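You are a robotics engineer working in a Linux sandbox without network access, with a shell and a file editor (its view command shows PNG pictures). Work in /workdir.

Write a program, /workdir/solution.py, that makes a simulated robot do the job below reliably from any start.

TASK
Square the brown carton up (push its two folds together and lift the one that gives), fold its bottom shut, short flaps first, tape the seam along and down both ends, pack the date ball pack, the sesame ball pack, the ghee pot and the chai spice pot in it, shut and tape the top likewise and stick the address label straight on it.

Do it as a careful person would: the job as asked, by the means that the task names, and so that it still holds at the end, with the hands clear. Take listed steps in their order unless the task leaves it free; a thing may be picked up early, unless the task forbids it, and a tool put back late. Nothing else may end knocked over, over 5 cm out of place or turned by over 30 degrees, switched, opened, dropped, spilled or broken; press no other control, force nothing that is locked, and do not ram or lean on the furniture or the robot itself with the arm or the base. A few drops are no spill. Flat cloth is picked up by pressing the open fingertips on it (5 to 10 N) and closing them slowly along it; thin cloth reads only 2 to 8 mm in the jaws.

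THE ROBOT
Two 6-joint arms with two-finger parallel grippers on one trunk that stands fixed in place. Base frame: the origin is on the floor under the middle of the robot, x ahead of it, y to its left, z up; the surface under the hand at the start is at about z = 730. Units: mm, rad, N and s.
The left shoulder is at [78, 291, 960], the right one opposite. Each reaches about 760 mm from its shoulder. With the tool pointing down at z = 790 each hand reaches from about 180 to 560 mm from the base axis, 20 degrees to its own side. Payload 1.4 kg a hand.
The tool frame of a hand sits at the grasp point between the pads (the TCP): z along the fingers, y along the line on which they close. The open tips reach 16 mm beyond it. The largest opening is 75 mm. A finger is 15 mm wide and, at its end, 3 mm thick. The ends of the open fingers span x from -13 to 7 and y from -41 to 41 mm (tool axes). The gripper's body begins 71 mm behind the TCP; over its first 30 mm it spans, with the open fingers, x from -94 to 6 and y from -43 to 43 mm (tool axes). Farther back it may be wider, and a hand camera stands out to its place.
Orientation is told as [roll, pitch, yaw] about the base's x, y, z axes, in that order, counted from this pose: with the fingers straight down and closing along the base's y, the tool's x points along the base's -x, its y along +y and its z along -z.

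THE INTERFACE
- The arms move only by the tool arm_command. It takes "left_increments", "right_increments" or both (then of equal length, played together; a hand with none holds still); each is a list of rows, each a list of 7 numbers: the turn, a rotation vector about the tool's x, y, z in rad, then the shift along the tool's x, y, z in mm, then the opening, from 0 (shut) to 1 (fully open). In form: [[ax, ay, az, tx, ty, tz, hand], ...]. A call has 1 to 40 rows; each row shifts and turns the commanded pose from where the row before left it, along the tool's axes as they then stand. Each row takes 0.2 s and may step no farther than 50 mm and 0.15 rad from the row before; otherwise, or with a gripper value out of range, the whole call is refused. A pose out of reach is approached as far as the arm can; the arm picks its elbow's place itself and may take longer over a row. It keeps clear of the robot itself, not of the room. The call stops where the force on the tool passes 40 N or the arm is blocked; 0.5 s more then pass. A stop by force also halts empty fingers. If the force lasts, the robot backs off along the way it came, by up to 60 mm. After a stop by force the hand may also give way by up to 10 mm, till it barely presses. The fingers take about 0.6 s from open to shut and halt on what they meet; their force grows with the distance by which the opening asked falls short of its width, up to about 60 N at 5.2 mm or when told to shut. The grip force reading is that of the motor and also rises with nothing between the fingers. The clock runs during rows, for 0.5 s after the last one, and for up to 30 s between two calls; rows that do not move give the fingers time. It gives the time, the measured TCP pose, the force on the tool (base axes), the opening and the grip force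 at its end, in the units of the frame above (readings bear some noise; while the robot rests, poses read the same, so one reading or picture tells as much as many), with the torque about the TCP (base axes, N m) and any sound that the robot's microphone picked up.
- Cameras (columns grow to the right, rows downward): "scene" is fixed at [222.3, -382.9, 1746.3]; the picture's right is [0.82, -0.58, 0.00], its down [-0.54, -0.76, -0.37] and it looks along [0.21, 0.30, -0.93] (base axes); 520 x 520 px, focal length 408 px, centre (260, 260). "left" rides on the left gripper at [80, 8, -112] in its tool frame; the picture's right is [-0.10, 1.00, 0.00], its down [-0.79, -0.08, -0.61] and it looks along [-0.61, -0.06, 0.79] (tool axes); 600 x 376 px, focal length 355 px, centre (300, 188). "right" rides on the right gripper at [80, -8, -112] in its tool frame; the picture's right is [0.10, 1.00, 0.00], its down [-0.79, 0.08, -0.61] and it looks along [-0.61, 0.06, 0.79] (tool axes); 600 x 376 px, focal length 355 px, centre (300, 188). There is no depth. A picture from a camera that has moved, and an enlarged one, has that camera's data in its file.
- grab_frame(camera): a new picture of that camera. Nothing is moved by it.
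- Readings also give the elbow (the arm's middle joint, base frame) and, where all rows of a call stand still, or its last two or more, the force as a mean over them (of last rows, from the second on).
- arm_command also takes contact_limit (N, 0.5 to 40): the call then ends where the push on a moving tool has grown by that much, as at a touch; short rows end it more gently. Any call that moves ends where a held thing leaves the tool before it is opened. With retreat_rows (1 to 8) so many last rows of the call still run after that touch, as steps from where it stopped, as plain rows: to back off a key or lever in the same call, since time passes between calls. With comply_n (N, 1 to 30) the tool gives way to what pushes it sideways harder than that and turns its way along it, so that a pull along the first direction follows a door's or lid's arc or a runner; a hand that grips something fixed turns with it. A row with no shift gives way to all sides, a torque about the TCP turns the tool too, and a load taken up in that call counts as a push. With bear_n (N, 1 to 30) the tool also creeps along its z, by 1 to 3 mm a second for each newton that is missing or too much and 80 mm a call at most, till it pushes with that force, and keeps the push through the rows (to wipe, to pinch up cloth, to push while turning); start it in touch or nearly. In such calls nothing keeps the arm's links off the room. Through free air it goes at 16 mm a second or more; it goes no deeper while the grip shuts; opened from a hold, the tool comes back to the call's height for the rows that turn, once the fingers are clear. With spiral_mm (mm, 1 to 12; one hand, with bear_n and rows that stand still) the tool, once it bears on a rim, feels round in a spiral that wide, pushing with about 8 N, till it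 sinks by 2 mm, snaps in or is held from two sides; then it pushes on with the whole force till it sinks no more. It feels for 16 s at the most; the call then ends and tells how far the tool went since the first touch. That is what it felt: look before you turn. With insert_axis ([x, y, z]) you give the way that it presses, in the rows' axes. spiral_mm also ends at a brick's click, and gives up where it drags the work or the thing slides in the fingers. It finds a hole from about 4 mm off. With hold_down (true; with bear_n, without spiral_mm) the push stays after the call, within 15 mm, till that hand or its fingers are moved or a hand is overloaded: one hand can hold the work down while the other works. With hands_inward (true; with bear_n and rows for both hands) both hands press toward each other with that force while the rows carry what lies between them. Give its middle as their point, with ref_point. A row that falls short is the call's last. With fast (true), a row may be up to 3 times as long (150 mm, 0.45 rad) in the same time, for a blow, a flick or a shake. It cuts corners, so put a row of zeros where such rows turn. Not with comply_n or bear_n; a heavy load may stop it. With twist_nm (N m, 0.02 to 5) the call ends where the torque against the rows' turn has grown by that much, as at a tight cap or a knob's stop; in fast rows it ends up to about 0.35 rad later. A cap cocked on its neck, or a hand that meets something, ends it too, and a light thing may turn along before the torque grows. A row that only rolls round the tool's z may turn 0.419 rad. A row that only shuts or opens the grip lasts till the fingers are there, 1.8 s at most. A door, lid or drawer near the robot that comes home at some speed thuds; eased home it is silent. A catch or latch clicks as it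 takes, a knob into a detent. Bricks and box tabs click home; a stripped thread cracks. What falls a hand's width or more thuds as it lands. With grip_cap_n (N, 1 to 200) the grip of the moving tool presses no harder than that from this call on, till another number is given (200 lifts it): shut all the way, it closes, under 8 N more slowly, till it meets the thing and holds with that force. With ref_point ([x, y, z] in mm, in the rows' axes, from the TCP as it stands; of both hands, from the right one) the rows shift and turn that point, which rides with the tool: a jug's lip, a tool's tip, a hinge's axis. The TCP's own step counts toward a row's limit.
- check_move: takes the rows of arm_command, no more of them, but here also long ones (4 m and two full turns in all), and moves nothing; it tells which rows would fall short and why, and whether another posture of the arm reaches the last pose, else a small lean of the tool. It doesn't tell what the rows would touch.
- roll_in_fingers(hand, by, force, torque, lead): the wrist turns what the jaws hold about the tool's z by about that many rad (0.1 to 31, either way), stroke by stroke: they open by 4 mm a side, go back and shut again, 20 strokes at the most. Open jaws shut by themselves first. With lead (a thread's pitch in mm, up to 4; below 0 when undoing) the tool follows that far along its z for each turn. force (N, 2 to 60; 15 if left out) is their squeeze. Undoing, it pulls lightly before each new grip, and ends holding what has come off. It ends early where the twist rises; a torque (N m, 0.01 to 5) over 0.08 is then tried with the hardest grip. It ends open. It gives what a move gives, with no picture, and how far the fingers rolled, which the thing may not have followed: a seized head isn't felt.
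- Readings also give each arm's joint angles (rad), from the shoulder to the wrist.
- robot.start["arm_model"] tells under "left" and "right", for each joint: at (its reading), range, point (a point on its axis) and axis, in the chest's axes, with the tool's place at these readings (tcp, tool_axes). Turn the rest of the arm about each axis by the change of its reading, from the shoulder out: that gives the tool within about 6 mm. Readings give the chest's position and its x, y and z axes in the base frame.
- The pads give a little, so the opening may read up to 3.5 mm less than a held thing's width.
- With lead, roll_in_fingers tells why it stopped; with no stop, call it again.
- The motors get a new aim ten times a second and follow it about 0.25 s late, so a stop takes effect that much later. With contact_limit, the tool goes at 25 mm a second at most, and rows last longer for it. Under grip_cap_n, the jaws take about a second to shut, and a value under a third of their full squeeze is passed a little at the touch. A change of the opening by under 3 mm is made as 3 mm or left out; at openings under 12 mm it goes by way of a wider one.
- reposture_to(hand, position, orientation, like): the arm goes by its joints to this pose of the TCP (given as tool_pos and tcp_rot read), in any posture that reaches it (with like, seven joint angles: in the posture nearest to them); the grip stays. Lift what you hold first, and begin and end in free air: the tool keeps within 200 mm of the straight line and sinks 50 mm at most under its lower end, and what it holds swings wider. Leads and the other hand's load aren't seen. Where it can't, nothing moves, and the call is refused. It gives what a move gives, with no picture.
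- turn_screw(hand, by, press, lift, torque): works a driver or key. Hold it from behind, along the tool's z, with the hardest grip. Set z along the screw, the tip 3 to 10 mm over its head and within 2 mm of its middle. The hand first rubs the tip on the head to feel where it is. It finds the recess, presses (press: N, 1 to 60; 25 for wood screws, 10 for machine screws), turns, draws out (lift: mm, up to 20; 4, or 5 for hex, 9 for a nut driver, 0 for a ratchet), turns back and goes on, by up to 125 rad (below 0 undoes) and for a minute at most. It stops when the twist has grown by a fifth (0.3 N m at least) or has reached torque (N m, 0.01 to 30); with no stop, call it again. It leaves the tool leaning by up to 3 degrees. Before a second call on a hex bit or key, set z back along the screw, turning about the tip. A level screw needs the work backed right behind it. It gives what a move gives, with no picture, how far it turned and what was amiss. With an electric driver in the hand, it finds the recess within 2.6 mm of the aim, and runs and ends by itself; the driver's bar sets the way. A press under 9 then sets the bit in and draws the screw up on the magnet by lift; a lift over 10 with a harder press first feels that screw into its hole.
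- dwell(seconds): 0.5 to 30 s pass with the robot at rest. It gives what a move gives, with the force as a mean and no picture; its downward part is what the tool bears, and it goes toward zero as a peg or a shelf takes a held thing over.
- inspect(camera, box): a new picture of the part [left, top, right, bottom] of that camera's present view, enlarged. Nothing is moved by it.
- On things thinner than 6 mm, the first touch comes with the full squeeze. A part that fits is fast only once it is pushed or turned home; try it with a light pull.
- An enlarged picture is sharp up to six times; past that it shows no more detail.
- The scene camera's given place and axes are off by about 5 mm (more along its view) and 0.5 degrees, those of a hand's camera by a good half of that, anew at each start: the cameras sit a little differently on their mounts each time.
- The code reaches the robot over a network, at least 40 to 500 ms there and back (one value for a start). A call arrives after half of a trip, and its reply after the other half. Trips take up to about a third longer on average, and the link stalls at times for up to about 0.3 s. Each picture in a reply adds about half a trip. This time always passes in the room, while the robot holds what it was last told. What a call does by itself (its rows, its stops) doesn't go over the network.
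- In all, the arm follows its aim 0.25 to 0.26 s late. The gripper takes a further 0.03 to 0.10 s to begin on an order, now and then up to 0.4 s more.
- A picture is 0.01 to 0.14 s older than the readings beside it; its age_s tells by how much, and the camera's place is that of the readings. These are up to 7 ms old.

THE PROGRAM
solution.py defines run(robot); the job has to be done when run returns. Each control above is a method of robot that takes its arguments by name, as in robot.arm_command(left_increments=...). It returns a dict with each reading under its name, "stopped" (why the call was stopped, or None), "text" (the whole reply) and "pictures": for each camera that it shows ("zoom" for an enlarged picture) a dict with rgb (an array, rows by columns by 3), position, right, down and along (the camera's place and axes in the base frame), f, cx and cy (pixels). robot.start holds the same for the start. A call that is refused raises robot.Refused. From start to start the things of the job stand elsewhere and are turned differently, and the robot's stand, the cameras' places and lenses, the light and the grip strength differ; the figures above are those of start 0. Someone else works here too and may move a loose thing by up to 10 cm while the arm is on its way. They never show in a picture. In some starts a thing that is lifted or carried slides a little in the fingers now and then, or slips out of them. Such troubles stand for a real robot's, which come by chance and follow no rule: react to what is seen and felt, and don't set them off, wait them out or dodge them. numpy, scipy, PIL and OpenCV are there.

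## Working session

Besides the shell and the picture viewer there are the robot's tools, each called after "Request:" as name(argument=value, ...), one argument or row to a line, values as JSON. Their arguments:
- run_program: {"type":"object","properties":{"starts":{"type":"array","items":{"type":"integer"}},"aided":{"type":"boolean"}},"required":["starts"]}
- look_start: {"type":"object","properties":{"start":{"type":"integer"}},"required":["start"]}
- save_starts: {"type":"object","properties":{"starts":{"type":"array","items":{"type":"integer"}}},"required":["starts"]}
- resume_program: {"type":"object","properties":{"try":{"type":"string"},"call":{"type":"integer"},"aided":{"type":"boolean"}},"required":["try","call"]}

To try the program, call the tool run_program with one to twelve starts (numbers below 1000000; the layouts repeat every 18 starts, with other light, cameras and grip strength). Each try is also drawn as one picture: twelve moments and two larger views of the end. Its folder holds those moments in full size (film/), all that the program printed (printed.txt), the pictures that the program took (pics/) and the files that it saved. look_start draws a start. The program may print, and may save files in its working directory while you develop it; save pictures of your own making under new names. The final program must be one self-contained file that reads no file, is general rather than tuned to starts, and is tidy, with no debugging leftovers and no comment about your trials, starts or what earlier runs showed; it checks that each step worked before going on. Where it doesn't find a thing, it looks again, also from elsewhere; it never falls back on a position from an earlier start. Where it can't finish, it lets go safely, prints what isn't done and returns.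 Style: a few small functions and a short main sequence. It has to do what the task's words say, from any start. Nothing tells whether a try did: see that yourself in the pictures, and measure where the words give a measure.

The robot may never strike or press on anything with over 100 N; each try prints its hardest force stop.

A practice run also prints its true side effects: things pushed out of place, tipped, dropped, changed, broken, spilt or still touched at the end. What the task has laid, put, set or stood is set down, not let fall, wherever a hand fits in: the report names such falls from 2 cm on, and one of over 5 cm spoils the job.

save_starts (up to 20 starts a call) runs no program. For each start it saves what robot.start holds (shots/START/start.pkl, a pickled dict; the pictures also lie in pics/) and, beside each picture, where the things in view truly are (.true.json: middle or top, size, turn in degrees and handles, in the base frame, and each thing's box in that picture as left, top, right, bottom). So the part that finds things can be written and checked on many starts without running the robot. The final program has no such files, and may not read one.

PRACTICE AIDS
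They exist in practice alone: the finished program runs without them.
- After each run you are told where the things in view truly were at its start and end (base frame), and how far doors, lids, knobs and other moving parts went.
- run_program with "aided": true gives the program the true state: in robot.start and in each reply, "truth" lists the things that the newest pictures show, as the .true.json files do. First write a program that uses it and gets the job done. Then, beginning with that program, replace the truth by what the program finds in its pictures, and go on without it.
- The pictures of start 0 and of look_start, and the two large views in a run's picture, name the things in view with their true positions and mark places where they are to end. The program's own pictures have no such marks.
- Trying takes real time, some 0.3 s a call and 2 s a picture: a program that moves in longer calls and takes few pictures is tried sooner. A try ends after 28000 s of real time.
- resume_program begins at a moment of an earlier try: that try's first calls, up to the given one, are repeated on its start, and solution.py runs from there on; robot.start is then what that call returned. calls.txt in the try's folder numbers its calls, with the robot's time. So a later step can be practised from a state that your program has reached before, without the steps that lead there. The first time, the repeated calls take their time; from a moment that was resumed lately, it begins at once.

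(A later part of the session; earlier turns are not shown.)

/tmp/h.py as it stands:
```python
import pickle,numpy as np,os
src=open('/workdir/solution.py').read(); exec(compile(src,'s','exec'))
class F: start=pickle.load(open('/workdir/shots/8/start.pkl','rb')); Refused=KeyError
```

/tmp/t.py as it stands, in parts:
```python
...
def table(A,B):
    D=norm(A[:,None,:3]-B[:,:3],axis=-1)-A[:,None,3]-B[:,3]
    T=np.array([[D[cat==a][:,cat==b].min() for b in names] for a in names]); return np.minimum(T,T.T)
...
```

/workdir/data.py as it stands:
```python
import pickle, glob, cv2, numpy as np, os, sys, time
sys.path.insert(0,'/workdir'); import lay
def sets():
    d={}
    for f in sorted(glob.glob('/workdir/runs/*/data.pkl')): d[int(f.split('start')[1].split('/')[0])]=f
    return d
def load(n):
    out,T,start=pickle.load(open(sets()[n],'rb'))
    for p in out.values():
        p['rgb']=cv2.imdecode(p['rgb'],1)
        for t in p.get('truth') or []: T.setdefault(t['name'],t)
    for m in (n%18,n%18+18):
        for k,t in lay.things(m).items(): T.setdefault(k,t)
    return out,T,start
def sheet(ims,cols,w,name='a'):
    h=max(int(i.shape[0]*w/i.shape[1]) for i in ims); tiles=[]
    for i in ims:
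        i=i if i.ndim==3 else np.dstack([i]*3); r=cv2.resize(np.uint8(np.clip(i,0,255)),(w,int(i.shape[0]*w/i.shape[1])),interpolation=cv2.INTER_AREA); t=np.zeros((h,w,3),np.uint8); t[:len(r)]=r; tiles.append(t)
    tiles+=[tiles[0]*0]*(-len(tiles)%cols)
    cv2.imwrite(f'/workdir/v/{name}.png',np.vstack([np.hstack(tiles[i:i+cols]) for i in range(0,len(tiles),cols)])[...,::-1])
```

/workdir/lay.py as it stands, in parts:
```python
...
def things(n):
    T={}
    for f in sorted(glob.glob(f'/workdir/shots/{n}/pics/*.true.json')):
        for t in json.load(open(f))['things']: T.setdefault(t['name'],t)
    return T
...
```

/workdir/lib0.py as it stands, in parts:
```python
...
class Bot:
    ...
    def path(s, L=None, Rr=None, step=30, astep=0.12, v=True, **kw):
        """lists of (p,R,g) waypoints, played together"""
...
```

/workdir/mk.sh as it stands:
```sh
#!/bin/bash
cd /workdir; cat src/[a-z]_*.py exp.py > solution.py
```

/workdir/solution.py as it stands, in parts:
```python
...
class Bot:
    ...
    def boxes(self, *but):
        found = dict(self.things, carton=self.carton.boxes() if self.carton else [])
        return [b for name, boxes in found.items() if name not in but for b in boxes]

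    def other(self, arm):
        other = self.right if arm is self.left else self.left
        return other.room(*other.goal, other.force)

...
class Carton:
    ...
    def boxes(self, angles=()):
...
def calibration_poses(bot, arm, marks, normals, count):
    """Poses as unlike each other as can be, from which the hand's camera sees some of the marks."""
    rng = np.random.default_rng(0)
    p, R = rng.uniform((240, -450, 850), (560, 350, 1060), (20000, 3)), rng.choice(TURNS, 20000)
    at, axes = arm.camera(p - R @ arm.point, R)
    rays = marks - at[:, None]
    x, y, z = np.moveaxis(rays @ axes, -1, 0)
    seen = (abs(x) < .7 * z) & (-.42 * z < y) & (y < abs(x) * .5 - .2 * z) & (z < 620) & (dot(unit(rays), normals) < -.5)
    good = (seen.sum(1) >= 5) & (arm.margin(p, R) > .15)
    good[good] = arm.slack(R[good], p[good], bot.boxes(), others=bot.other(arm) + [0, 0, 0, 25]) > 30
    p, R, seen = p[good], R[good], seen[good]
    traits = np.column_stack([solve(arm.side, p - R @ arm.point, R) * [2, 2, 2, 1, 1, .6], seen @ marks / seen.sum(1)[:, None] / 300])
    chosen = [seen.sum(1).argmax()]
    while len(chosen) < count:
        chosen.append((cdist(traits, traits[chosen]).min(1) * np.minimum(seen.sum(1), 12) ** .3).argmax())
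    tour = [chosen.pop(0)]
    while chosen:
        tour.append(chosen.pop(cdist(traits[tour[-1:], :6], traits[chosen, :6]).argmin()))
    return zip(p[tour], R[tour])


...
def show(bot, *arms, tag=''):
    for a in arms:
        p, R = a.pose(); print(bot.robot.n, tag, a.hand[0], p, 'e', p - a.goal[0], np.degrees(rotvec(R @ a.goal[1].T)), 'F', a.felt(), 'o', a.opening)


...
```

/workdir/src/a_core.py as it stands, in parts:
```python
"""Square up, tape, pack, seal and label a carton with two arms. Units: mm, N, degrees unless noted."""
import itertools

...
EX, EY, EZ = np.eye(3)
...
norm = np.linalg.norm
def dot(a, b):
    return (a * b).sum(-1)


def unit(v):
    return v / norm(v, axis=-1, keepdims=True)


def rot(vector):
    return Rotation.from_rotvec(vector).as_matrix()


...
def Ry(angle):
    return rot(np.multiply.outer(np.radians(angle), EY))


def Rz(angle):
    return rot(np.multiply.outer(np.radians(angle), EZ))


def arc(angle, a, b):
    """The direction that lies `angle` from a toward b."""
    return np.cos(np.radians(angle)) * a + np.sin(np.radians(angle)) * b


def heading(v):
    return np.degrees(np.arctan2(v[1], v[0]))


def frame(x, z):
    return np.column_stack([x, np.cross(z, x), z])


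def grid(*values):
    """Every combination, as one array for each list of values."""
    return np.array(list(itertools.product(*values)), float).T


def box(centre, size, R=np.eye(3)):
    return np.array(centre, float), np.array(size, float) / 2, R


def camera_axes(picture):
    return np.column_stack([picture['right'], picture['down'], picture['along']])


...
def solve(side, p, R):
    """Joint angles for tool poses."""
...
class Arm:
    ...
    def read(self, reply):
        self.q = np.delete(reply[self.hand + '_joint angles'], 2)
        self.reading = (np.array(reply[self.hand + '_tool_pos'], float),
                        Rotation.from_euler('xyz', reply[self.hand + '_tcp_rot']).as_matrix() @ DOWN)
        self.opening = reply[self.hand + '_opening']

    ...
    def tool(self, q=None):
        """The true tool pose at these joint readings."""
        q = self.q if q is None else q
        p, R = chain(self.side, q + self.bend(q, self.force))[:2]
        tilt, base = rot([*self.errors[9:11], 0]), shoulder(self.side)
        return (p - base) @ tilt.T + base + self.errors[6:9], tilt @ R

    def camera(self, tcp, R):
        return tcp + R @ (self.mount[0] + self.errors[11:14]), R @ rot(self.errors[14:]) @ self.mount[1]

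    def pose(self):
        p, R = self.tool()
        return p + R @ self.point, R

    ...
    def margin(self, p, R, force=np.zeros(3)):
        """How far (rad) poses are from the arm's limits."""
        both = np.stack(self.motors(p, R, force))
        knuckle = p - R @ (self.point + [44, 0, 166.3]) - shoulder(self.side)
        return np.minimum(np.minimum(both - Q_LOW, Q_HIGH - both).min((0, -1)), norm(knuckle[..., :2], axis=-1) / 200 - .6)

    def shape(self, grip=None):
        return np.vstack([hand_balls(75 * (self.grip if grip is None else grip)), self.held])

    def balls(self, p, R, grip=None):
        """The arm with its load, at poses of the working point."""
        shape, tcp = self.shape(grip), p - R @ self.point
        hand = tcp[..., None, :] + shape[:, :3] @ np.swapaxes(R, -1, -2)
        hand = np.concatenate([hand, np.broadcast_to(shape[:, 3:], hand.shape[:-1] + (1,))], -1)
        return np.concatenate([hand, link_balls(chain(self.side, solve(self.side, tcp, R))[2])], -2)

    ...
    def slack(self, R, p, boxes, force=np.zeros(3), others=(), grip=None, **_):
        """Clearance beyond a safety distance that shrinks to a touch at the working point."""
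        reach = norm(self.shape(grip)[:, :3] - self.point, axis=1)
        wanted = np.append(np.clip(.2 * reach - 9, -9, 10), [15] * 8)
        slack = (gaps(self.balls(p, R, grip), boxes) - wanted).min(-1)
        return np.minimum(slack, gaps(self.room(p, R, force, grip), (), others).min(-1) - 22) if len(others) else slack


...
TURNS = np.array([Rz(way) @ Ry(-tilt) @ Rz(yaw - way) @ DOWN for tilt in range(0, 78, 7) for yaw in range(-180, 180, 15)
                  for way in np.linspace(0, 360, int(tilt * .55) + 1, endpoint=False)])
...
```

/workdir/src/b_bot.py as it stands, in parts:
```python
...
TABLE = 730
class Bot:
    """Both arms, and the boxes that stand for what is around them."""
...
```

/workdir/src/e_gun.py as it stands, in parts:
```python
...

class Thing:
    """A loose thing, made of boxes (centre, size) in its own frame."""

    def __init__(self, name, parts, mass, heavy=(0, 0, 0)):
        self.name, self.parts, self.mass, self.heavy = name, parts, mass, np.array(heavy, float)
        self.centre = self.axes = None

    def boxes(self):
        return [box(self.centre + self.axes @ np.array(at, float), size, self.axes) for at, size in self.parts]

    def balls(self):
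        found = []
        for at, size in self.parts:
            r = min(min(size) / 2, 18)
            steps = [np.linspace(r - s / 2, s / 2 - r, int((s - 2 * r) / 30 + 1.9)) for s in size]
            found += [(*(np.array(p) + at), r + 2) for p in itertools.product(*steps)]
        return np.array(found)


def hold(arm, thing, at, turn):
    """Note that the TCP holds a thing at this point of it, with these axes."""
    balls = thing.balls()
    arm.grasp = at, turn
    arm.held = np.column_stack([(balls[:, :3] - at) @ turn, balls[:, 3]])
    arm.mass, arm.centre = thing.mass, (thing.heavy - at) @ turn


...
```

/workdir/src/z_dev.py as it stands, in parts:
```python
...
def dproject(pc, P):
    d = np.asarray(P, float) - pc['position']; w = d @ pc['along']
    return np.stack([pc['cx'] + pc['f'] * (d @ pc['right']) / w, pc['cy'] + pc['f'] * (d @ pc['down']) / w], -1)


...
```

View /workdir/v/a.png

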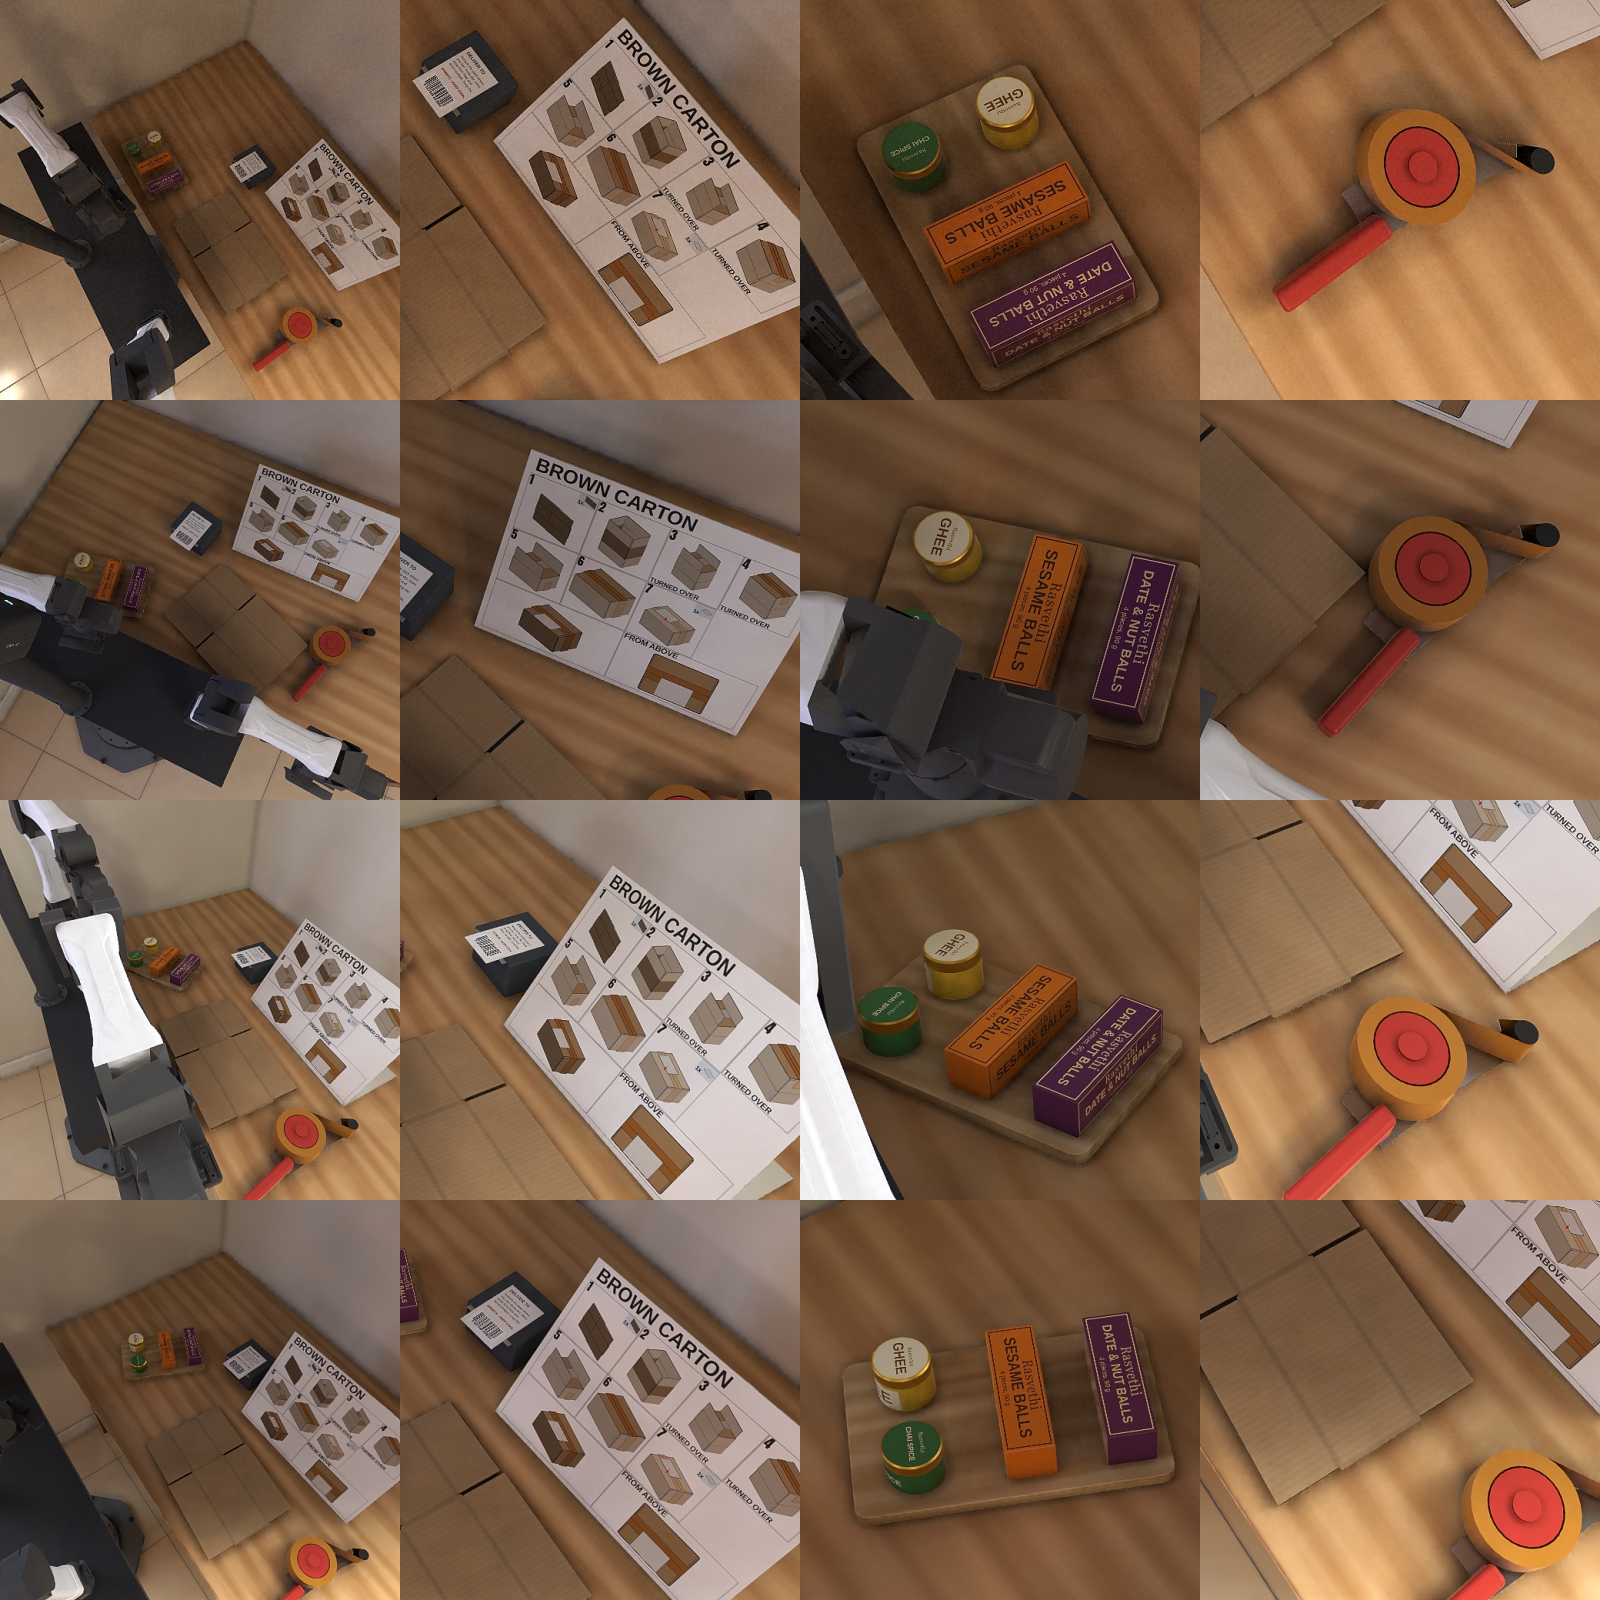

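```bash
cd /workdir && cat > /tmp/col.py <<'E'
import sys; sys.path.insert(0,'/workdir')
exec(open('/tmp/h.py').read())
from data import *
S={}
for n in range(36):
    st=pickle.load(open(f'/workdir/shots/{n}/start.pkl','rb')); p=st['pictures']['scene']; T={**lay.things((n+18)%36),**lay.things(n)}
    def col(P):
        uv=dproject(p,P).astype(int); ok=((uv>=0)&(uv<520)).all(1)
        return np.log(np.median(p['rgb'][uv[ok,1],uv[ok,0]],0)+3) if ok.sum()>3 else np.full(3,np.nan)
    x,y=grid(range(320,800,15),range(-500,450,15)); tb=col(np.c_[x,y,730+0*x])
    ch=lambda c:[c[0]-c[1],c[2]-c[1],c[1]]
    S.setdefault('table',[]).append(ch(tb))
    for k,a,b,o in (('date ball pack',60,16,0),('sesame ball pack',60,16,0),('ghee pot',12,12,0),('chai spice pot',12,12,0),('address label',28,45,0),('red tape gun',15,15,(35,8,0)),('brown carton',90,90,(60,0,10))):
        if k in T:
            t=T[k]; x,y=grid(np.linspace(-a,a,9),np.linspace(-b,b,9)); P=t['centre']+(np.c_[x,y,0*x+t['size'][2]/2]+o)@Rz(t['yaw']).T
            S.setdefault(k,[]).append(ch(col(P)-tb))
    if n<18: print(n,np.round(p['position']),round(p['f']),[(T[k]['centre'],T[k]['yaw'],T[k]['size'],T[k]['tilt']) if k in T else None for k in ('carton leaflet',)],T.get('red tape gun',{}).get('centre'))
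np.set_printoptions(precision=2)
for k,v in S.items(): print(k,*np.nanpercentile(v,[5,20,50,80,95],axis=0).T)
for n in sets():
    o,T,s=load(n); print(n,{k:v for k,v in T['carton leaflet'].items() if k!='box'},T['address label']['centre'],T['label feeder']['centre'],T['label feeder']['size'])
E
python3 /tmp/col.py
```

```text
0 [ 222. -383. 1746.] 408 [None] None
1 [  29. -773. 1486.] 432 [None] None
2 [ 188. -324. 1807.] 398 [None] None
3 [ -44. -367. 2132.] 626 [None] None
4 [ 100.  188. 1833.] 576 [None] None
5 [-227. -753. 2294.] 714 [([755.0, -334.0, 863.0], -89.0, [420.0, 193.0, 265.0], 0)] None
6 [ 138. -730. 1500.] 483 [([657.0, -322.0, 863.0], -88.0, [420.0, 193.0, 265.0], 0)] [370.0, -524.0, 759.0]
7 [  123. -1032.  1674.] 714 [None] None
8 [  48.  -14. 1780.] 506 [None] None
9 [ -202. -1377.  1768.] 714 [None] [415.0, -580.0, 759.0]
10 [ 112.  115. 1824.] 416 [None] [440.0, -505.0, 759.0]
11 [ 154.   24. 1753.] 549 [None] None
12 [ 208.  184. 1815.] 560 [None] None
13 [   33. -1265.  2050.] 714 [None] None
14 [ 269.  -88. 1825.] 534 [None] None
15 [ 262.  -38. 1849.] 366 [None] None
16 [ 127. -346. 1768.] 533 [None] None
17 [  67. -663. 1531.] 508 [None] None
table [0.29 0.3  0.32 0.36 0.38] [-0.46 -0.41 -0.38 -0.33 -0.32] [4.2  4.29 4.42 4.49 4.55]
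date ball pack [-0.24 -0.02  0.13  0.3   0.47] [0.2  0.34 0.44 0.58 0.76] [-1.06 -0.89 -0.72 -0.48 -0.09]
sesame ball pack [-0.22 -0.18  0.24  0.36  0.37] [-1.05 -0.85 -0.28  0.19  0.31] [-0.75 -0.67 -0.34 -0.24 -0.07]
ghee pot [-0.26 -0.24 -0.22 -0.18 -0.11] [-0.04  0.14  0.2   0.26  0.33] [-0.61 -0.19  0.49  0.64  0.75]
chai spice pot [-0.99 -0.87 -0.64 -0.26 -0.15] [-0.29 -0.26 -0.19  0.24  0.35] [-0.61 -0.34 -0.24 -0.14  0.46]
address label [-0.29 -0.27 -0.26 -0.24 -0.24] [0.32 0.33 0.35 0.38 0.39] [0.51 0.55 0.63 0.69 0.73]
brown carton [-0.24 -0.06 -0.04 -0.03 -0.02] [0.   0.01 0.05 0.07 0.4 ] [-0.49  0.04  0.08  0.15  0.23]
red tape gun [0.   0.7  0.82 0.89 0.89] [0.12 0.13 0.22 0.25 0.33] [-0.62 -0.5  -0.49 -0.18 -0.18]
23 {'name': 'carton leaflet', 'centre': [755.0, -334.0, 863.0], 'size': [420.0, 193.0, 265.0], 'yaw': -89.0, 'tilt': 0, 'foot_top_z': [730.0, 995.0]} [744.0, -23.0, 805.0] [769.0, -22.0, 767.0] [120.0, 118.0, 75.0]
19 {'name': 'carton leaflet', 'centre': [615.0, -377.0, 863.0], 'size': [420.0, 193.0, 265.0], 'yaw': -90.0, 'tilt': 0, 'foot_top_z': [730.0, 995.0]} [587.0, -53.0, 805.0] [613.0, -54.0, 767.0] [120.0, 118.0, 75.0]
2 {'name': 'carton leaflet', 'centre': [710.0, -330.0, 863.0], 'size': [420.0, 193.0, 265.0], 'yaw': -90.0, 'tilt': 0, 'foot_top_z': [730.0, 995.0]} [594.0, -20.0, 805.0] [620.0, -20.0, 767.0] [120.0, 118.0, 75.0]
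3 {'name': 'carton leaflet', 'centre': [671.0, -384.0, 863.0], 'size': [420.0, 193.0, 265.0], 'yaw': -90.0, 'tilt': 0, 'foot_top_z': [730.0, 995.0]} [545.0, -45.0, 805.0] [570.0, -51.0, 767.0] [120.0, 118.0, 75.0]
8 {'name': 'carton leaflet', 'centre': [710.0, -280.0, 863.0], 'size': [420.0, 193.0, 265.0], 'yaw': -90.0, 'tilt': 0, 'foot_top_z': [730.0, 995.0]} [612.0, 22.0, 805.0] [636.0, 32.0, 767.0] [120.0, 118.0, 75.0]
```

```bash
cd /workdir && cp -r runs/062_start8/solution.py /tmp/collect.py && cat > src/c_see.py <<'E'


# ---------------------------------------------------------------- fitting shapes to pictures

TINTS = dict(wood=(114, 83, 57), white=(107, 101, 98), cream=(108, 100, 82), purple=(91, 50, 59), orange=(122, 62, 17),
             green=(53, 96, 51), red=(128, 40, 32), slate=(62, 66, 72))


def shares(rgb):
    rgb = np.float32(rgb) + 1
    return rgb / rgb.sum(-1, keepdims=True)


def blur(image, sigma):
    return cv2.GaussianBlur(image, (0, 0), sigma)


class View:
    """A picture with its camera's true place, and the balls of the arms that may be in the way."""

    def __init__(self, picture, position, axes, balls):
        self.picture, self.position, self.axes, self.f = picture, position, axes, picture['f']
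        self.middle = np.array([picture['cx'], picture['cy']]) - .5
        self.free = np.ones(picture['rgb'].shape[:2], np.uint8)
        for (u, v), depth, r in zip(self.project(balls[:, :3]), (balls[:, :3] - position) @ axes[:, 2], balls[:, 3]):
            if depth > 1.4 * r:
                cv2.circle(self.free, (int(u), int(v)), int(self.f * (r + 2) / depth), 0, -1)

    def project(self, points):
        local = (points - self.position) @ self.axes
        return self.middle + self.f * local[..., :2] / np.maximum(local[..., 2:], 1)

    def scale(self, point):
        """Pixels to the mm."""
        return self.f / max((point - self.position) @ self.axes[:, 2], 80)

    def sample(self, image, points):
        pixels = np.float32(self.project(points))
        return cv2.remap(image, pixels[..., 0], pixels[..., 1], cv2.INTER_CUBIC)

    @functools.cached_property
    def evidence(self):
        """Maps of edges in eight directions, then of each tint."""
        rgb = np.float32(self.picture['rgb'])
        y, x = np.mgrid[-7:8, -7:8]
        slopes = []
        for angle in np.arange(8) * 22.5:
            along, across = arc(angle, x, y), arc(angle, y, -x)
            kernel = across * np.exp(-across ** 2 / 2 - along ** 2 / 14)
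            slopes.append(norm(cv2.filter2D(np.log(rgb + 8), -1, kernel / (kernel * across).sum()), axis=-1))
        busy = .012 + 2 * blur(np.max(slopes, 0), 3)
        edges = [np.clip((slopes[k] - slopes[k - 4]) / busy, 0, .7) - .08 for k in range(8)]
        colour = shares(blur(rgb, .8))
        tints = [np.exp(-((colour - shares(tint)) ** 2).sum(-1) / .004) - .1 for tint in TINTS.values()]
        return [layer * self.free for layer in edges + tints]

    def scorer(self, points, ways, layers, sigma):
        """A function that sums the evidence at these samples, for many turns about z and shifts."""
        maps = np.pad([blur(layer, sigma) for layer in self.evidence], ((0, 0), (1, 1), (1, 1)))

        def score(poses):
            turns = Rz(poses[:, 3]).transpose(0, 2, 1)
            at = points @ turns + poses[:, None, :3]
            pixels = self.project(at)
            du, dv = np.moveaxis(self.project(at + ways @ turns) - pixels, -1, 0)
            layer = np.where(layers < 8, np.rint(np.arctan2(dv, du) * 8 / np.pi).astype(int) % 8, layers)
            u, v = np.moveaxis(np.clip(np.rint(pixels) + 1, 0, np.array(maps.shape[:0:-1]) - 1).astype(int), -1, 0)
            return maps[layer, v, u].sum(1)
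        return score


def rectangle(centre, a, b):
    return np.array([centre + i * np.array(a) + j * np.array(b) for i, j in ((1, 1), (1, -1), (-1, -1), (-1, 1))], float)


def disc(centre, radius):
    return centre + radius * Rz(np.arange(0, 360, 20.))[:, :, 0]


def box_faces(centre, half, R, tint=None):
    sides = (R * half).T
    return [(rectangle(centre + s * sides[k], sides[k - 1], sides[k - 2]), tint) for k in range(3) for s in (1, -1)]


def samples(faces, spacing):
    """Points on the faces' edges with their directions, and points on tinted faces; with the map to look each up in."""
    found = []
    for corners, tint in faces:
        middle = corners.mean(0)
        for a, b in zip(corners, np.roll(corners, 1, 0)):
            count = int(norm(b - a) / spacing) + 1
            for i in range(count):
                p = a + (i + .5) / count * (b - a)
                found.append([*p, *unit(b - a), 0])
                if tint:
                    found.append([*(middle + (.85, .6, .75, .35)[len(found) // 2 % 4] * (p - middle)), *EX, 8 + list(TINTS).index(tint)])
    found = np.array(found)
    return found[:, :3], found[:, 3:6], found[:, 6].astype(int)


def visible(points, eye, boxes):
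    free = np.ones(len(points), bool)
    for centre, half, R in boxes:
        start, ray = (points - centre) @ R, unit(eye - points) @ R + 1e-9
        ends = (np.array([[-1], [1]])[..., None] * np.maximum(half - 1.5, .2) - start) / ray
        free &= np.maximum(ends.min(0).max(1), 4) > ends.max(0).min(1)
    return free


def placed(boxes, pose):
    turn = Rz(pose[3])
    return [(pose[:3] + turn @ centre, half, turn @ R) for centre, half, R in boxes]


def judge(views, faces, solids, pose, step):
    """A function that scores poses (x, y, z, yaw) near this one, and the number of samples that the views show."""
    size = np.ptp(np.vstack([corners for corners, _ in faces]), axis=0).max()
    points, ways, layers = samples(faces, min(size / 8, 3 + 2 * step))
    at = points @ Rz(pose[3]).T + pose[:3]
    scorers, count = [], 0
    for view in views:
        seen = visible(at, view.position, placed(solids, pose))
        scorers.append(view.scorer(points[seen], ways[seen], layers[seen], max(.45 * step * view.scale(pose[:3]), .5)))
        count += view.sample(view.free, at[None, seen]).sum()
    return lambda poses: np.concatenate([sum(score(some) for score in scorers)
                                         for some in np.array_split(poses, len(poses) // 2000 + 1)]), count


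def fit(views, faces, solids, pose, reach, turn, first=8):
    """The best pose within reach (x and y) and turn of a guess, and its mean evidence."""
    radius = max(norm(corners[:, :2], axis=1).max() for corners, _ in faces)
    unit_step = np.array([1, 1, 0, min(57 / radius, turn)])
    spans = np.ceil([*np.broadcast_to(reach, 2), 0, turn] / np.maximum(unit_step * first, 1e-9))
    best, moves, step = np.array([pose], float), grid(*(np.arange(-n, n + 1) for n in spans)).T, first
    while step > .4:
        score, count = judge(views, faces, solids, best[0], step)
        for _ in range(1 if step == first else 3):
            poses = np.unique((best[:, None] + moves * unit_step * step).reshape(-1, 4).round(2), axis=0)
            scores = score(poses)
            best = poses[np.argsort(-scores)[:int(8 * step ** 2)]]
        moves, step = grid((-1, 0, 1), (-1, 0, 1), (0,), (-1, 0, 1)).T, step / 2
    return best[0], scores.max() / max(count, 30)


# ---------------------------------------------------------------- calibration

def calibration_poses(bot, arm, marks, normals, count):
    """Poses as unlike each other as can be, from which the hand's camera sees some of the marks."""
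    rng = np.random.default_rng(0)
    p, R = rng.uniform((240, -450, 850), (560, 350, 1060), (20000, 3)), rng.choice(TURNS, 20000)
    at, axes = arm.camera(p - R @ arm.point, R)
    rays = marks - at[:, None]
    x, y, z = np.moveaxis(rays @ axes, -1, 0)
    seen = (abs(x) < .7 * z) & (-.42 * z < y) & (y < abs(x) * .5 - .2 * z) & (z < 620) & (dot(unit(rays), normals) < -.5)
    good = (seen.sum(1) >= 5) & (arm.margin(p, R) > .15)
    good[good] = arm.slack(R[good], p[good], bot.boxes(), others=bot.other(arm) + [0, 0, 0, 25]) > 30
    p, R, seen = p[good], R[good], seen[good]
    traits = np.column_stack([solve(arm.side, p - R @ arm.point, R) * [2, 2, 2, 1, 1, .6], seen @ marks / seen.sum(1)[:, None] / 300])
    chosen = [seen.sum(1).argmax()]
    while len(chosen) < count:
        chosen.append((cdist(traits, traits[chosen]).min(1) * np.minimum(seen.sum(1), 12) ** .3).argmax())
    tour = [chosen.pop(0)]
    while chosen:
        tour.append(chosen.pop(cdist(traits[tour[-1:], :6], traits[chosen, :6]).argmin()))
    return zip(p[tour], R[tour])
E
sed -i 's/^import itertools/import functools\nimport itertools/' src/a_core.py; ./mk.sh
python3 - <<'E'
import sys; sys.path.insert(0,'/workdir')
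exec(open('/tmp/h.py').read())
from data import *
ims=[]
for n in (2,8,23):
    o,T,s=load(n); ims+=[o[k]['rgb'] for k in ('carton','label')]+[o['gunhand']['rgb']]
sheet(ims,3,520)
E
```

```text
(no output)
```

View /workdir/v/a.png

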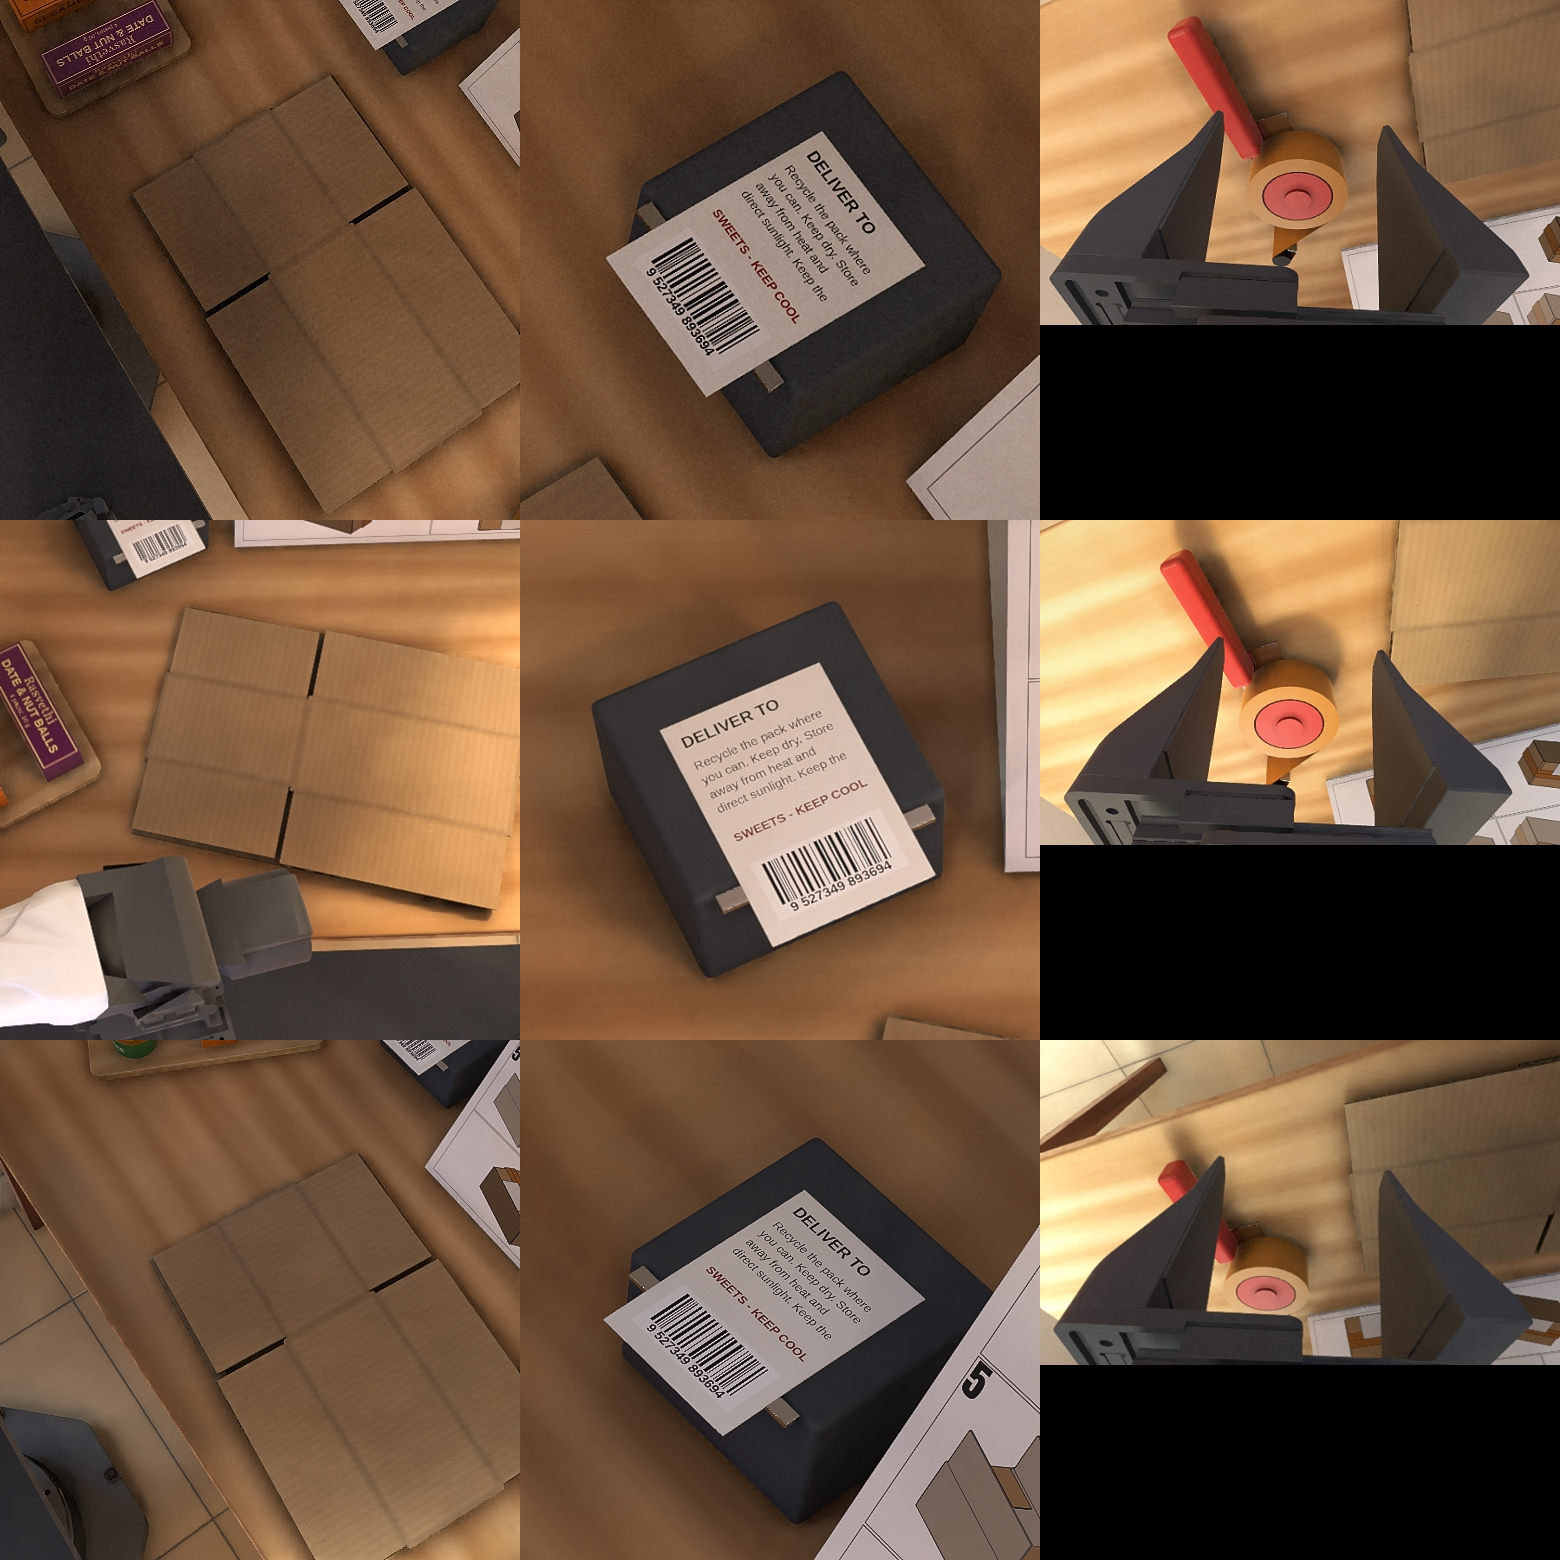

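```bash
cd /workdir && python3 - <<'E'
s=open('src/c_see.py').read()
s+='''

def lens_rays(view, pixels):
    return np.concatenate([(pixels - view.middle) / view.f, np.ones_like(pixels[..., :1])], -1)


class Print:
    """A printed flat face as the scene camera saw it, to be found again by the hands' cameras."""

    def __init__(self, view, corners):
        self.view, self.centre, self.corners = view, corners.mean(0), corners
        a, b = corners[0] - corners[3], corners[0] - corners[1]
        self.normal = unit(np.cross(a, b))
        self.normal *= np.sign(self.normal @ (view.position - self.centre))
        pitch = min(max(norm(a), norm(b)) / 220, 1)
        x, y = np.meshgrid(*(np.arange(-norm(side) / 2 - 90, norm(side) / 2 + 90, pitch) for side in (a, b)))
        self.points = self.centre + x[..., None] * unit(a) + y[..., None] * unit(b)
        inside = (abs(x) < norm(a) / 2 - 6 * pitch) & (abs(y) < norm(b) / 2 - 6 * pitch)
        self.image, free = self.flatten(view)
        mask = cv2.erode(free, np.ones((21, 21))) * inside
        self.keys = cv2.SIFT_create().detectAndCompute(self.image, mask)
        corners = cv2.goodFeaturesToTrack(self.image, 80, .02, 14, mask=mask)
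        self.spots = np.zeros((0, 2), int) if corners is None else corners[:, 0].astype(int)

    def flatten(self, view):
        return view.sample(cv2.cvtColor(view.picture['rgb'], cv2.COLOR_RGB2GRAY), self.points), view.sample(view.free, self.points)

    def match(self, view):
        """Rays of the scene camera and of this view to the same spots of the print; None if it is not in view."""
        image, free = self.flatten(view)
        keys = cv2.SIFT_create().detectAndCompute(image, free)
        if min(len(keys[0]), len(self.keys[0])) < 8:
            return None
        pairs = np.float32([(self.keys[0][a.queryIdx].pt, keys[0][a.trainIdx].pt) for a, b in
                            cv2.BFMatcher().knnMatch(self.keys[1], keys[1], 2) if a.distance < .85 * b.distance])
        warp, agree = cv2.findHomography(pairs[:, 0], pairs[:, 1], cv2.RANSAC, 3) if len(pairs) >= 8 else (None, None)
        if warp is None or agree.sum() < 7:
            return None
        pixels = cv2.warpPerspective(np.float32(view.project(self.points)), warp, image.shape[::-1], borderValue=(-9, -9),
                                     flags=cv2.INTER_LINEAR | cv2.WARP_INVERSE_MAP)
        image = cv2.remap(cv2.cvtColor(view.picture['rgb'], cv2.COLOR_RGB2GRAY), pixels, None, cv2.INTER_CUBIC)
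        mine, its = (blur(np.log(np.float32(i) + 8), 1.3) - blur(np.log(np.float32(i) + 8), 5) for i in (self.image, image))
        pairs = []
        for x, y in self.spots:
            alike = cv2.matchTemplate(its[y - 19:y + 20, x - 19:x + 20], mine[y - 13:y + 14, x - 13:x + 14], cv2.TM_CCOEFF_NORMED)
            _, best, _, (i, j) = cv2.minMaxLoc(alike)
            if best > .8 and 0 < i < 12 and 0 < j < 12:
                dx, dy = ((c - a) / (4 * b - 2 * a - 2 * c + 1e-9) for a, b, c in (alike[j, i - 1:i + 2], alike[j - 1:j + 2, i]))
                at = (x + i - 6 + dx, y + j - 6 + dy)
                pairs.append((self.view.project(self.points[y, x]), [cv2.getRectSubPix(c, (1, 1), at)[0, 0] for c in cv2.split(pixels)]))
        pairs = np.float32(pairs)
        agree = cv2.findHomography(pairs[:, 0], pairs[:, 1], cv2.RANSAC, 1)[1] if len(pairs) >= 10 else None
        if agree is None or agree.sum() < 10:
            return None
        pairs = pairs[agree[:, 0] > 0]
        pairs = pairs[np.linspace(0, len(pairs) - 1, 12).astype(int)]
        return lens_rays(self.view, pairs[:, 0]), lens_rays(view, pairs[:, 1])
'''
open('src/c_see.py','w').write(s)
E
cat > src/c_shapes.py <<'E'


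# ---------------------------------------------------------------- the things

def solid_faces(solids, tint=None):
    return [face for solid in solids for face in box_faces(*solid, tint)]


class Thing:
    """A loose thing: the boxes that it fills and the faces that it is known by, in its own frame."""

    def __init__(self, name, z, solids, faces, mass=0, heavy=(0, 0, 0)):
        self.name, self.solids, self.faces, self.mass, self.heavy = name, solids, faces, mass, np.array(heavy, float)
        self.centre, self.axes = z * EZ, np.eye(3)

    @property
    def pose(self):
        return np.append(self.centre, heading(self.axes[:, 0]))

    @pose.setter
    def pose(self, pose):
        self.centre, self.axes = np.array(pose[:3], float), Rz(pose[3])

    def boxes(self):
        return placed(self.solids, self.pose)

    def balls(self):
        found = []
        for centre, half, _ in self.solids:
            r = min(*half, 18)
            found += [(*(centre + p), r + 2) for p in grid(*(np.linspace(r - h, h - r, int((h - r) / 15 + 1.9)) for h in half)).T]
        return np.array(found)


def pack_thing(name, tint):
    solids = [box((0, 0, 0), (135, 42, 38))]
    return Thing(name, TABLE + 31, solids, solid_faces(solids, tint), .09)


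def pot_thing(name, tint, height, mass):
    return Thing(name, TABLE + 12 + height / 2, [box((0, 0, 0), (50, 50, height))], [(disc(height / 2 * EZ, 24), tint)], mass)


def gun_thing():
    solids = [box((-90, -16.5, 0), (126, 22, 36)), box((35, 8, 0), (100, 100, 50)), box((112, -32, 0), (60, 40, 50))]
    faces = solid_faces(solids[:1], 'red') + [(disc((35.5, 8.5, 25), 54), None), (disc((35.5, 8.5, 25), 37), 'red'),
                                              (disc((141.5, -50.5, 26), 12), None)]
    return Thing('tape gun', TABLE + 29, solids, faces, .5, (20, 0, 0))


def label_thing():
    """The label, with its overhanging end toward -x, on its feeder."""
    solids = [box((26, 0, -38), (118, 120, 75))]
    return Thing('label', TABLE + 75, solids, solid_faces(solids, 'slate') + [(rectangle(0 * EZ, 57 * EX, 38 * EY), 'white')])


def leaflet_thing():
    slope = Ry(30)
    sheet = box(152 * slope[:, 2] + 10 * slope[:, 0], (20, 420, 304), slope)
    return Thing('leaflet', TABLE, [sheet], [(rectangle(152 * slope[:, 2], 210 * EY, 152 * slope[:, 2]), 'white')])


def board_thing():
    solids = [box((0, 0, 0), (170, 270, 12))]
    return Thing('board', TABLE + 6, solids, solid_faces(solids))


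def flat_thing():
    """The flat carton; x runs toward its top flaps, y toward the fold that stays on the table."""
    faces = [(rectangle((0, 0, 0), 124.5 * EX, 186 * EY), None), (rectangle((0, 0, 0), 50 * EX, 186 * EY), None)]
    faces += [(rectangle((88 * side, 35, 0), 37 * EX, 2.5 * EY), None) for side in (1, -1, 1, -1)]
    return Thing('flat carton', TABLE + 10, [box((0, 0, -5), (249, 372, 10))], faces)
E
python3 - <<'E'
s=open('/workdir/src/e_gun.py').read()
a=s.index('class Thing'); b=s.index('def hold(')
open('/workdir/src/e_gun.py','w').write(s[:a]+s[b:])
E
./mk.sh; cat > /tmp/t1.py <<'E'
import sys; sys.path.insert(0,'/workdir')
exec(open('/tmp/h.py').read())
from data import *
def mkbot(start):
    class R: pass
    R.start=start; return Bot(R)
def mkview(bot,p,cam='scene',corr=np.zeros(6)):
    balls=[]
    for a in bot.arms:
        a.q=p['q'][a.hand]; a.grip=0 if cam!='scene' else 1; a.goal=a.pose(); balls.append(a.balls(*a.goal))
    if cam=='scene': return View(p,p['position']+corr[:3],rot(corr[3:])@camera_axes(p),np.vstack(balls))
    a=getattr(bot,cam); return View(p,*a.camera(*a.tool()),np.vstack(balls))
def draw(view,thing,im=None,col=(0,255,255)):
    im=view.picture['rgb'].copy() if im is None else im
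    P,W,L=samples(thing.faces,5); P=P[L==0]@thing.axes.T+thing.centre; P=P[visible(P,view.position,thing.boxes())]
    for u,v in np.rint(view.project(P)).astype(int):
        if 0<=u<im.shape[1] and 0<=v<im.shape[0]: im[v,u]=col
    return im
def alls():
    return [(pack_thing('date ball pack','purple'),(450,150,0),(300,350),90,'goods'),(pack_thing('sesame ball pack','orange'),(450,150,0),(300,350),90,'goods'),
     (pot_thing('ghee pot','cream',42,.07),(450,250,0),(300,300),0,'goods'),(pot_thing('chai spice pot','green',38,.04),(450,250,0),(300,300),0,'goods'),
     (gun_thing(),(400,-530,0),(200,200),50,'gun'),(label_thing(),(650,0,0),(220,200),50,'label'),(leaflet_thing(),(630,-330,0),(200,200),12,'leaf'),(flat_thing(),(420,-250,0),(180,200),40,'carton')]
def truepose(T,t):
    k={'tape gun':'red tape gun','label':'address label','leaflet':'carton leaflet','flat carton':'brown carton','board':'order board'}.get(t.name,t.name); x=T[k]; c=np.array(x['centre']); y=x['yaw']
    if t.name in('label','leaflet','flat carton'): y+=90
    if t.name=='leaflet': c=c-96.5*Rz(y)[:,0]
    if t.name=='flat carton': c=c-75*Rz(y)[:,1]
    return np.array([*c[:2],t.centre[2],y])
def err(T,t):
    e=t.pose-truepose(T,t); e[3]=0 if 'pot' in t.name else (e[3]+90)%180-90; return e[[0,1,3]]
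E
cat > /tmp/t2.py <<'E'
exec(open('/tmp/t1.py').read())
ims=[]
for n in sets():
    o,T,s=load(n); bot=mkbot(s); v=mkview(bot,o['scene']); im=v.picture['rgb'].copy(); print(n)
    for t,(x,y,yaw),reach,turn,z in alls():
        t0=time.time(); t.pose,sc=fit([v],t.faces,t.solids,[x,y,t.centre[2],yaw],reach,turn); e=err(T,t); draw(v,t,im); t1=time.time()-t0
        vz=mkview(bot,o[z]); t.pose,s2=fit([vz],t.faces,t.solids,t.pose,12,min(turn,6),4)
        print('  ',t.name[:6].ljust(6),e,round(sc,2),err(T,t),round(s2,2),f'{t1:.1f}s {time.time()-t0-t1:.1f}s')
    ims.append(im)
sheet(ims,3,520)
E
OMP_NUM_THREADS=1 python3 /tmp/t2.py
```

```text
23
   date b [-8.5  2.  -1.3] 0.35 [-9.   3.  -0.1] 0.37 4.2s 0.7s
   sesame [-7.5  1.5 -0.1] 0.38 [-8.   1.5 -0.9] 0.38 3.9s 0.7s
   ghee p [-9.  3.  0.] 0.67 [-8.5  3.   0. ] 0.64 0.2s 0.5s
   chai s [-8.  6.  0.] 0.34 [-9.   3.5  0. ] 0.62 0.2s 0.5s
   tape g [-5.  -1.5  2.6] 0.53 [-4.5  0.   3.8] 0.52 2.7s 0.7s
   label  [-9.   2.   1.6] 0.36 [1.  2.  0.5] 0.33 2.7s 0.8s
   leafle [-5.5  1.2  0.7] 0.59 [-5.5  1.2  0.8] 0.57 1.1s 0.6s
   flat c [-9.5  2.7 -0.5] 0.36 [-10.5   2.7  -0.2] 0.31 2.2s 0.6s
19
   date b [-19.  -14.5   0.7] 0.4 [-21.  -18.5   1.1] 0.28 4.2s 0.7s
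   sesame [-19.5 -16.    0.6] 0.44 [-17.  -14.5  -0.2] 0.44 4.0s 0.7s
   ghee p [-18. -18.   0.] 0.66 [-18.5 -19.5   0. ] 0.65 0.2s 0.5s
   chai s [59. 35.  0.] 0.22 [58.  33.5  0. ] 0.2 0.2s 0.5s
   tape g [-16.5  -3.5   0.5] 0.44 [-17.5  -2.   -0.7] 0.41 2.8s 0.8s
   label  [-28.  -16.5  -0. ] 0.34 [-14.  -16.   -0.3] 0.34 2.7s 0.8s
   leafle [-22.   -4.5  -1.5] 0.54 [-25.5 -14.5   0.3] 0.57 1.2s 0.7s
   flat c [-17.9  -5.   -0.4] 0.31 [-17.4  -6.   -0. ] 0.26 2.3s 0.6s
2
   date b [ 2.   5.  -0.4] 0.3 [-3.   7.5 -0. ] 0.26 4.1s 0.6s
   sesame [-3.5  4.   0.4] 0.41 [ 0.  4. -0.] 0.37 3.7s 0.6s
   ghee p [-3.5  4.5  0. ] 0.54 [-3.5  5.5  0. ] 0.57 0.2s 0.5s
   chai s [-3.  3.  0.] 0.26 [-2.5  4.   0. ] 0.42 0.2s 0.5s
   tape g [-4.  10.   0.3] 0.37 [-3.5 11.5  0.2] 0.39 2.8s 0.7s
   label  [-5.5  6.  -0. ] 0.27 [-8.   5.5  0.8] 0.18 2.5s 0.8s
   leafle [-7.   7.   0.1] 0.46 [-4.5  8.  -0.2] 0.39 1.2s 0.7s
   flat c [-2.5  7.5 -0.6] 0.31 [-5.   7.5  0.1] 0.27 2.3s 0.7s
3
   date b [-3.5 -9.5 -0.5] 0.3 [ -4.  -10.5  -0.1] 0.34 4.3s 0.7s
   sesame [10.5 -8.  -0.9] 0.35 [ 7.  -8.  -0.1] 0.37 3.8s 0.7s
   ghee p [ -4.5 -11.    0. ] 0.66 [ -4.5 -11.    0. ] 0.65 0.2s 0.5s
   chai s [85. 10.  0.] 0.24 [84.5 11.   0. ] 0.19 0.2s 0.5s
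   tape g [ -1.5 -13.5   0.8] 0.4 [  0.5 -11.5  -0.4] 0.39 2.9s 0.7s
   label  [-2.  -9.5  1. ] 0.44 [-4.  -9.5  0.2] 0.38 2.6s 0.8s
   leafle [  0.  -10.    0.8] 0.63 [  0.  -10.5   0.9] 0.6 1.1s 0.6s
   flat c [  0.1 -10.5   0.8] 0.37 [  0.1 -11.5   0.5] 0.3 2.3s 0.7s
8
   date b [-7.5 -6.5  0. ] 0.27 [-8.  -6.5  0. ] 0.31 4.6s 0.7s
   sesame [-8.  -5.   0.8] 0.41 [-8.  -6.5  0.4] 0.35 3.9s 0.7s
   ghee p [-9. -8.  0.] 0.67 [-8.5 -7.   0. ] 0.66 0.2s 0.5s
   chai s [-8.5 -7.5  0. ] 0.35 [-8.5 -7.   0. ] 0.53 0.2s 0.5s
   tape g [-6.5 -1.5  0.4] 0.37 [-6.  -1.5 -0.5] 0.34 2.9s 0.7s
   label  [-11.5  -6.5   0.4] 0.27 [-11.5  -7.    0.1] 0.23 2.7s 0.8s
   leafle [-9.  -4.5  0.4] 0.49 [-8.5 -4.5  0.3] 0.45 1.1s 0.6s
   flat c [-8.9 -3.7 -0.4] 0.3 [-10.4  -4.2  -0. ] 0.28 2.5s 0.7s
```

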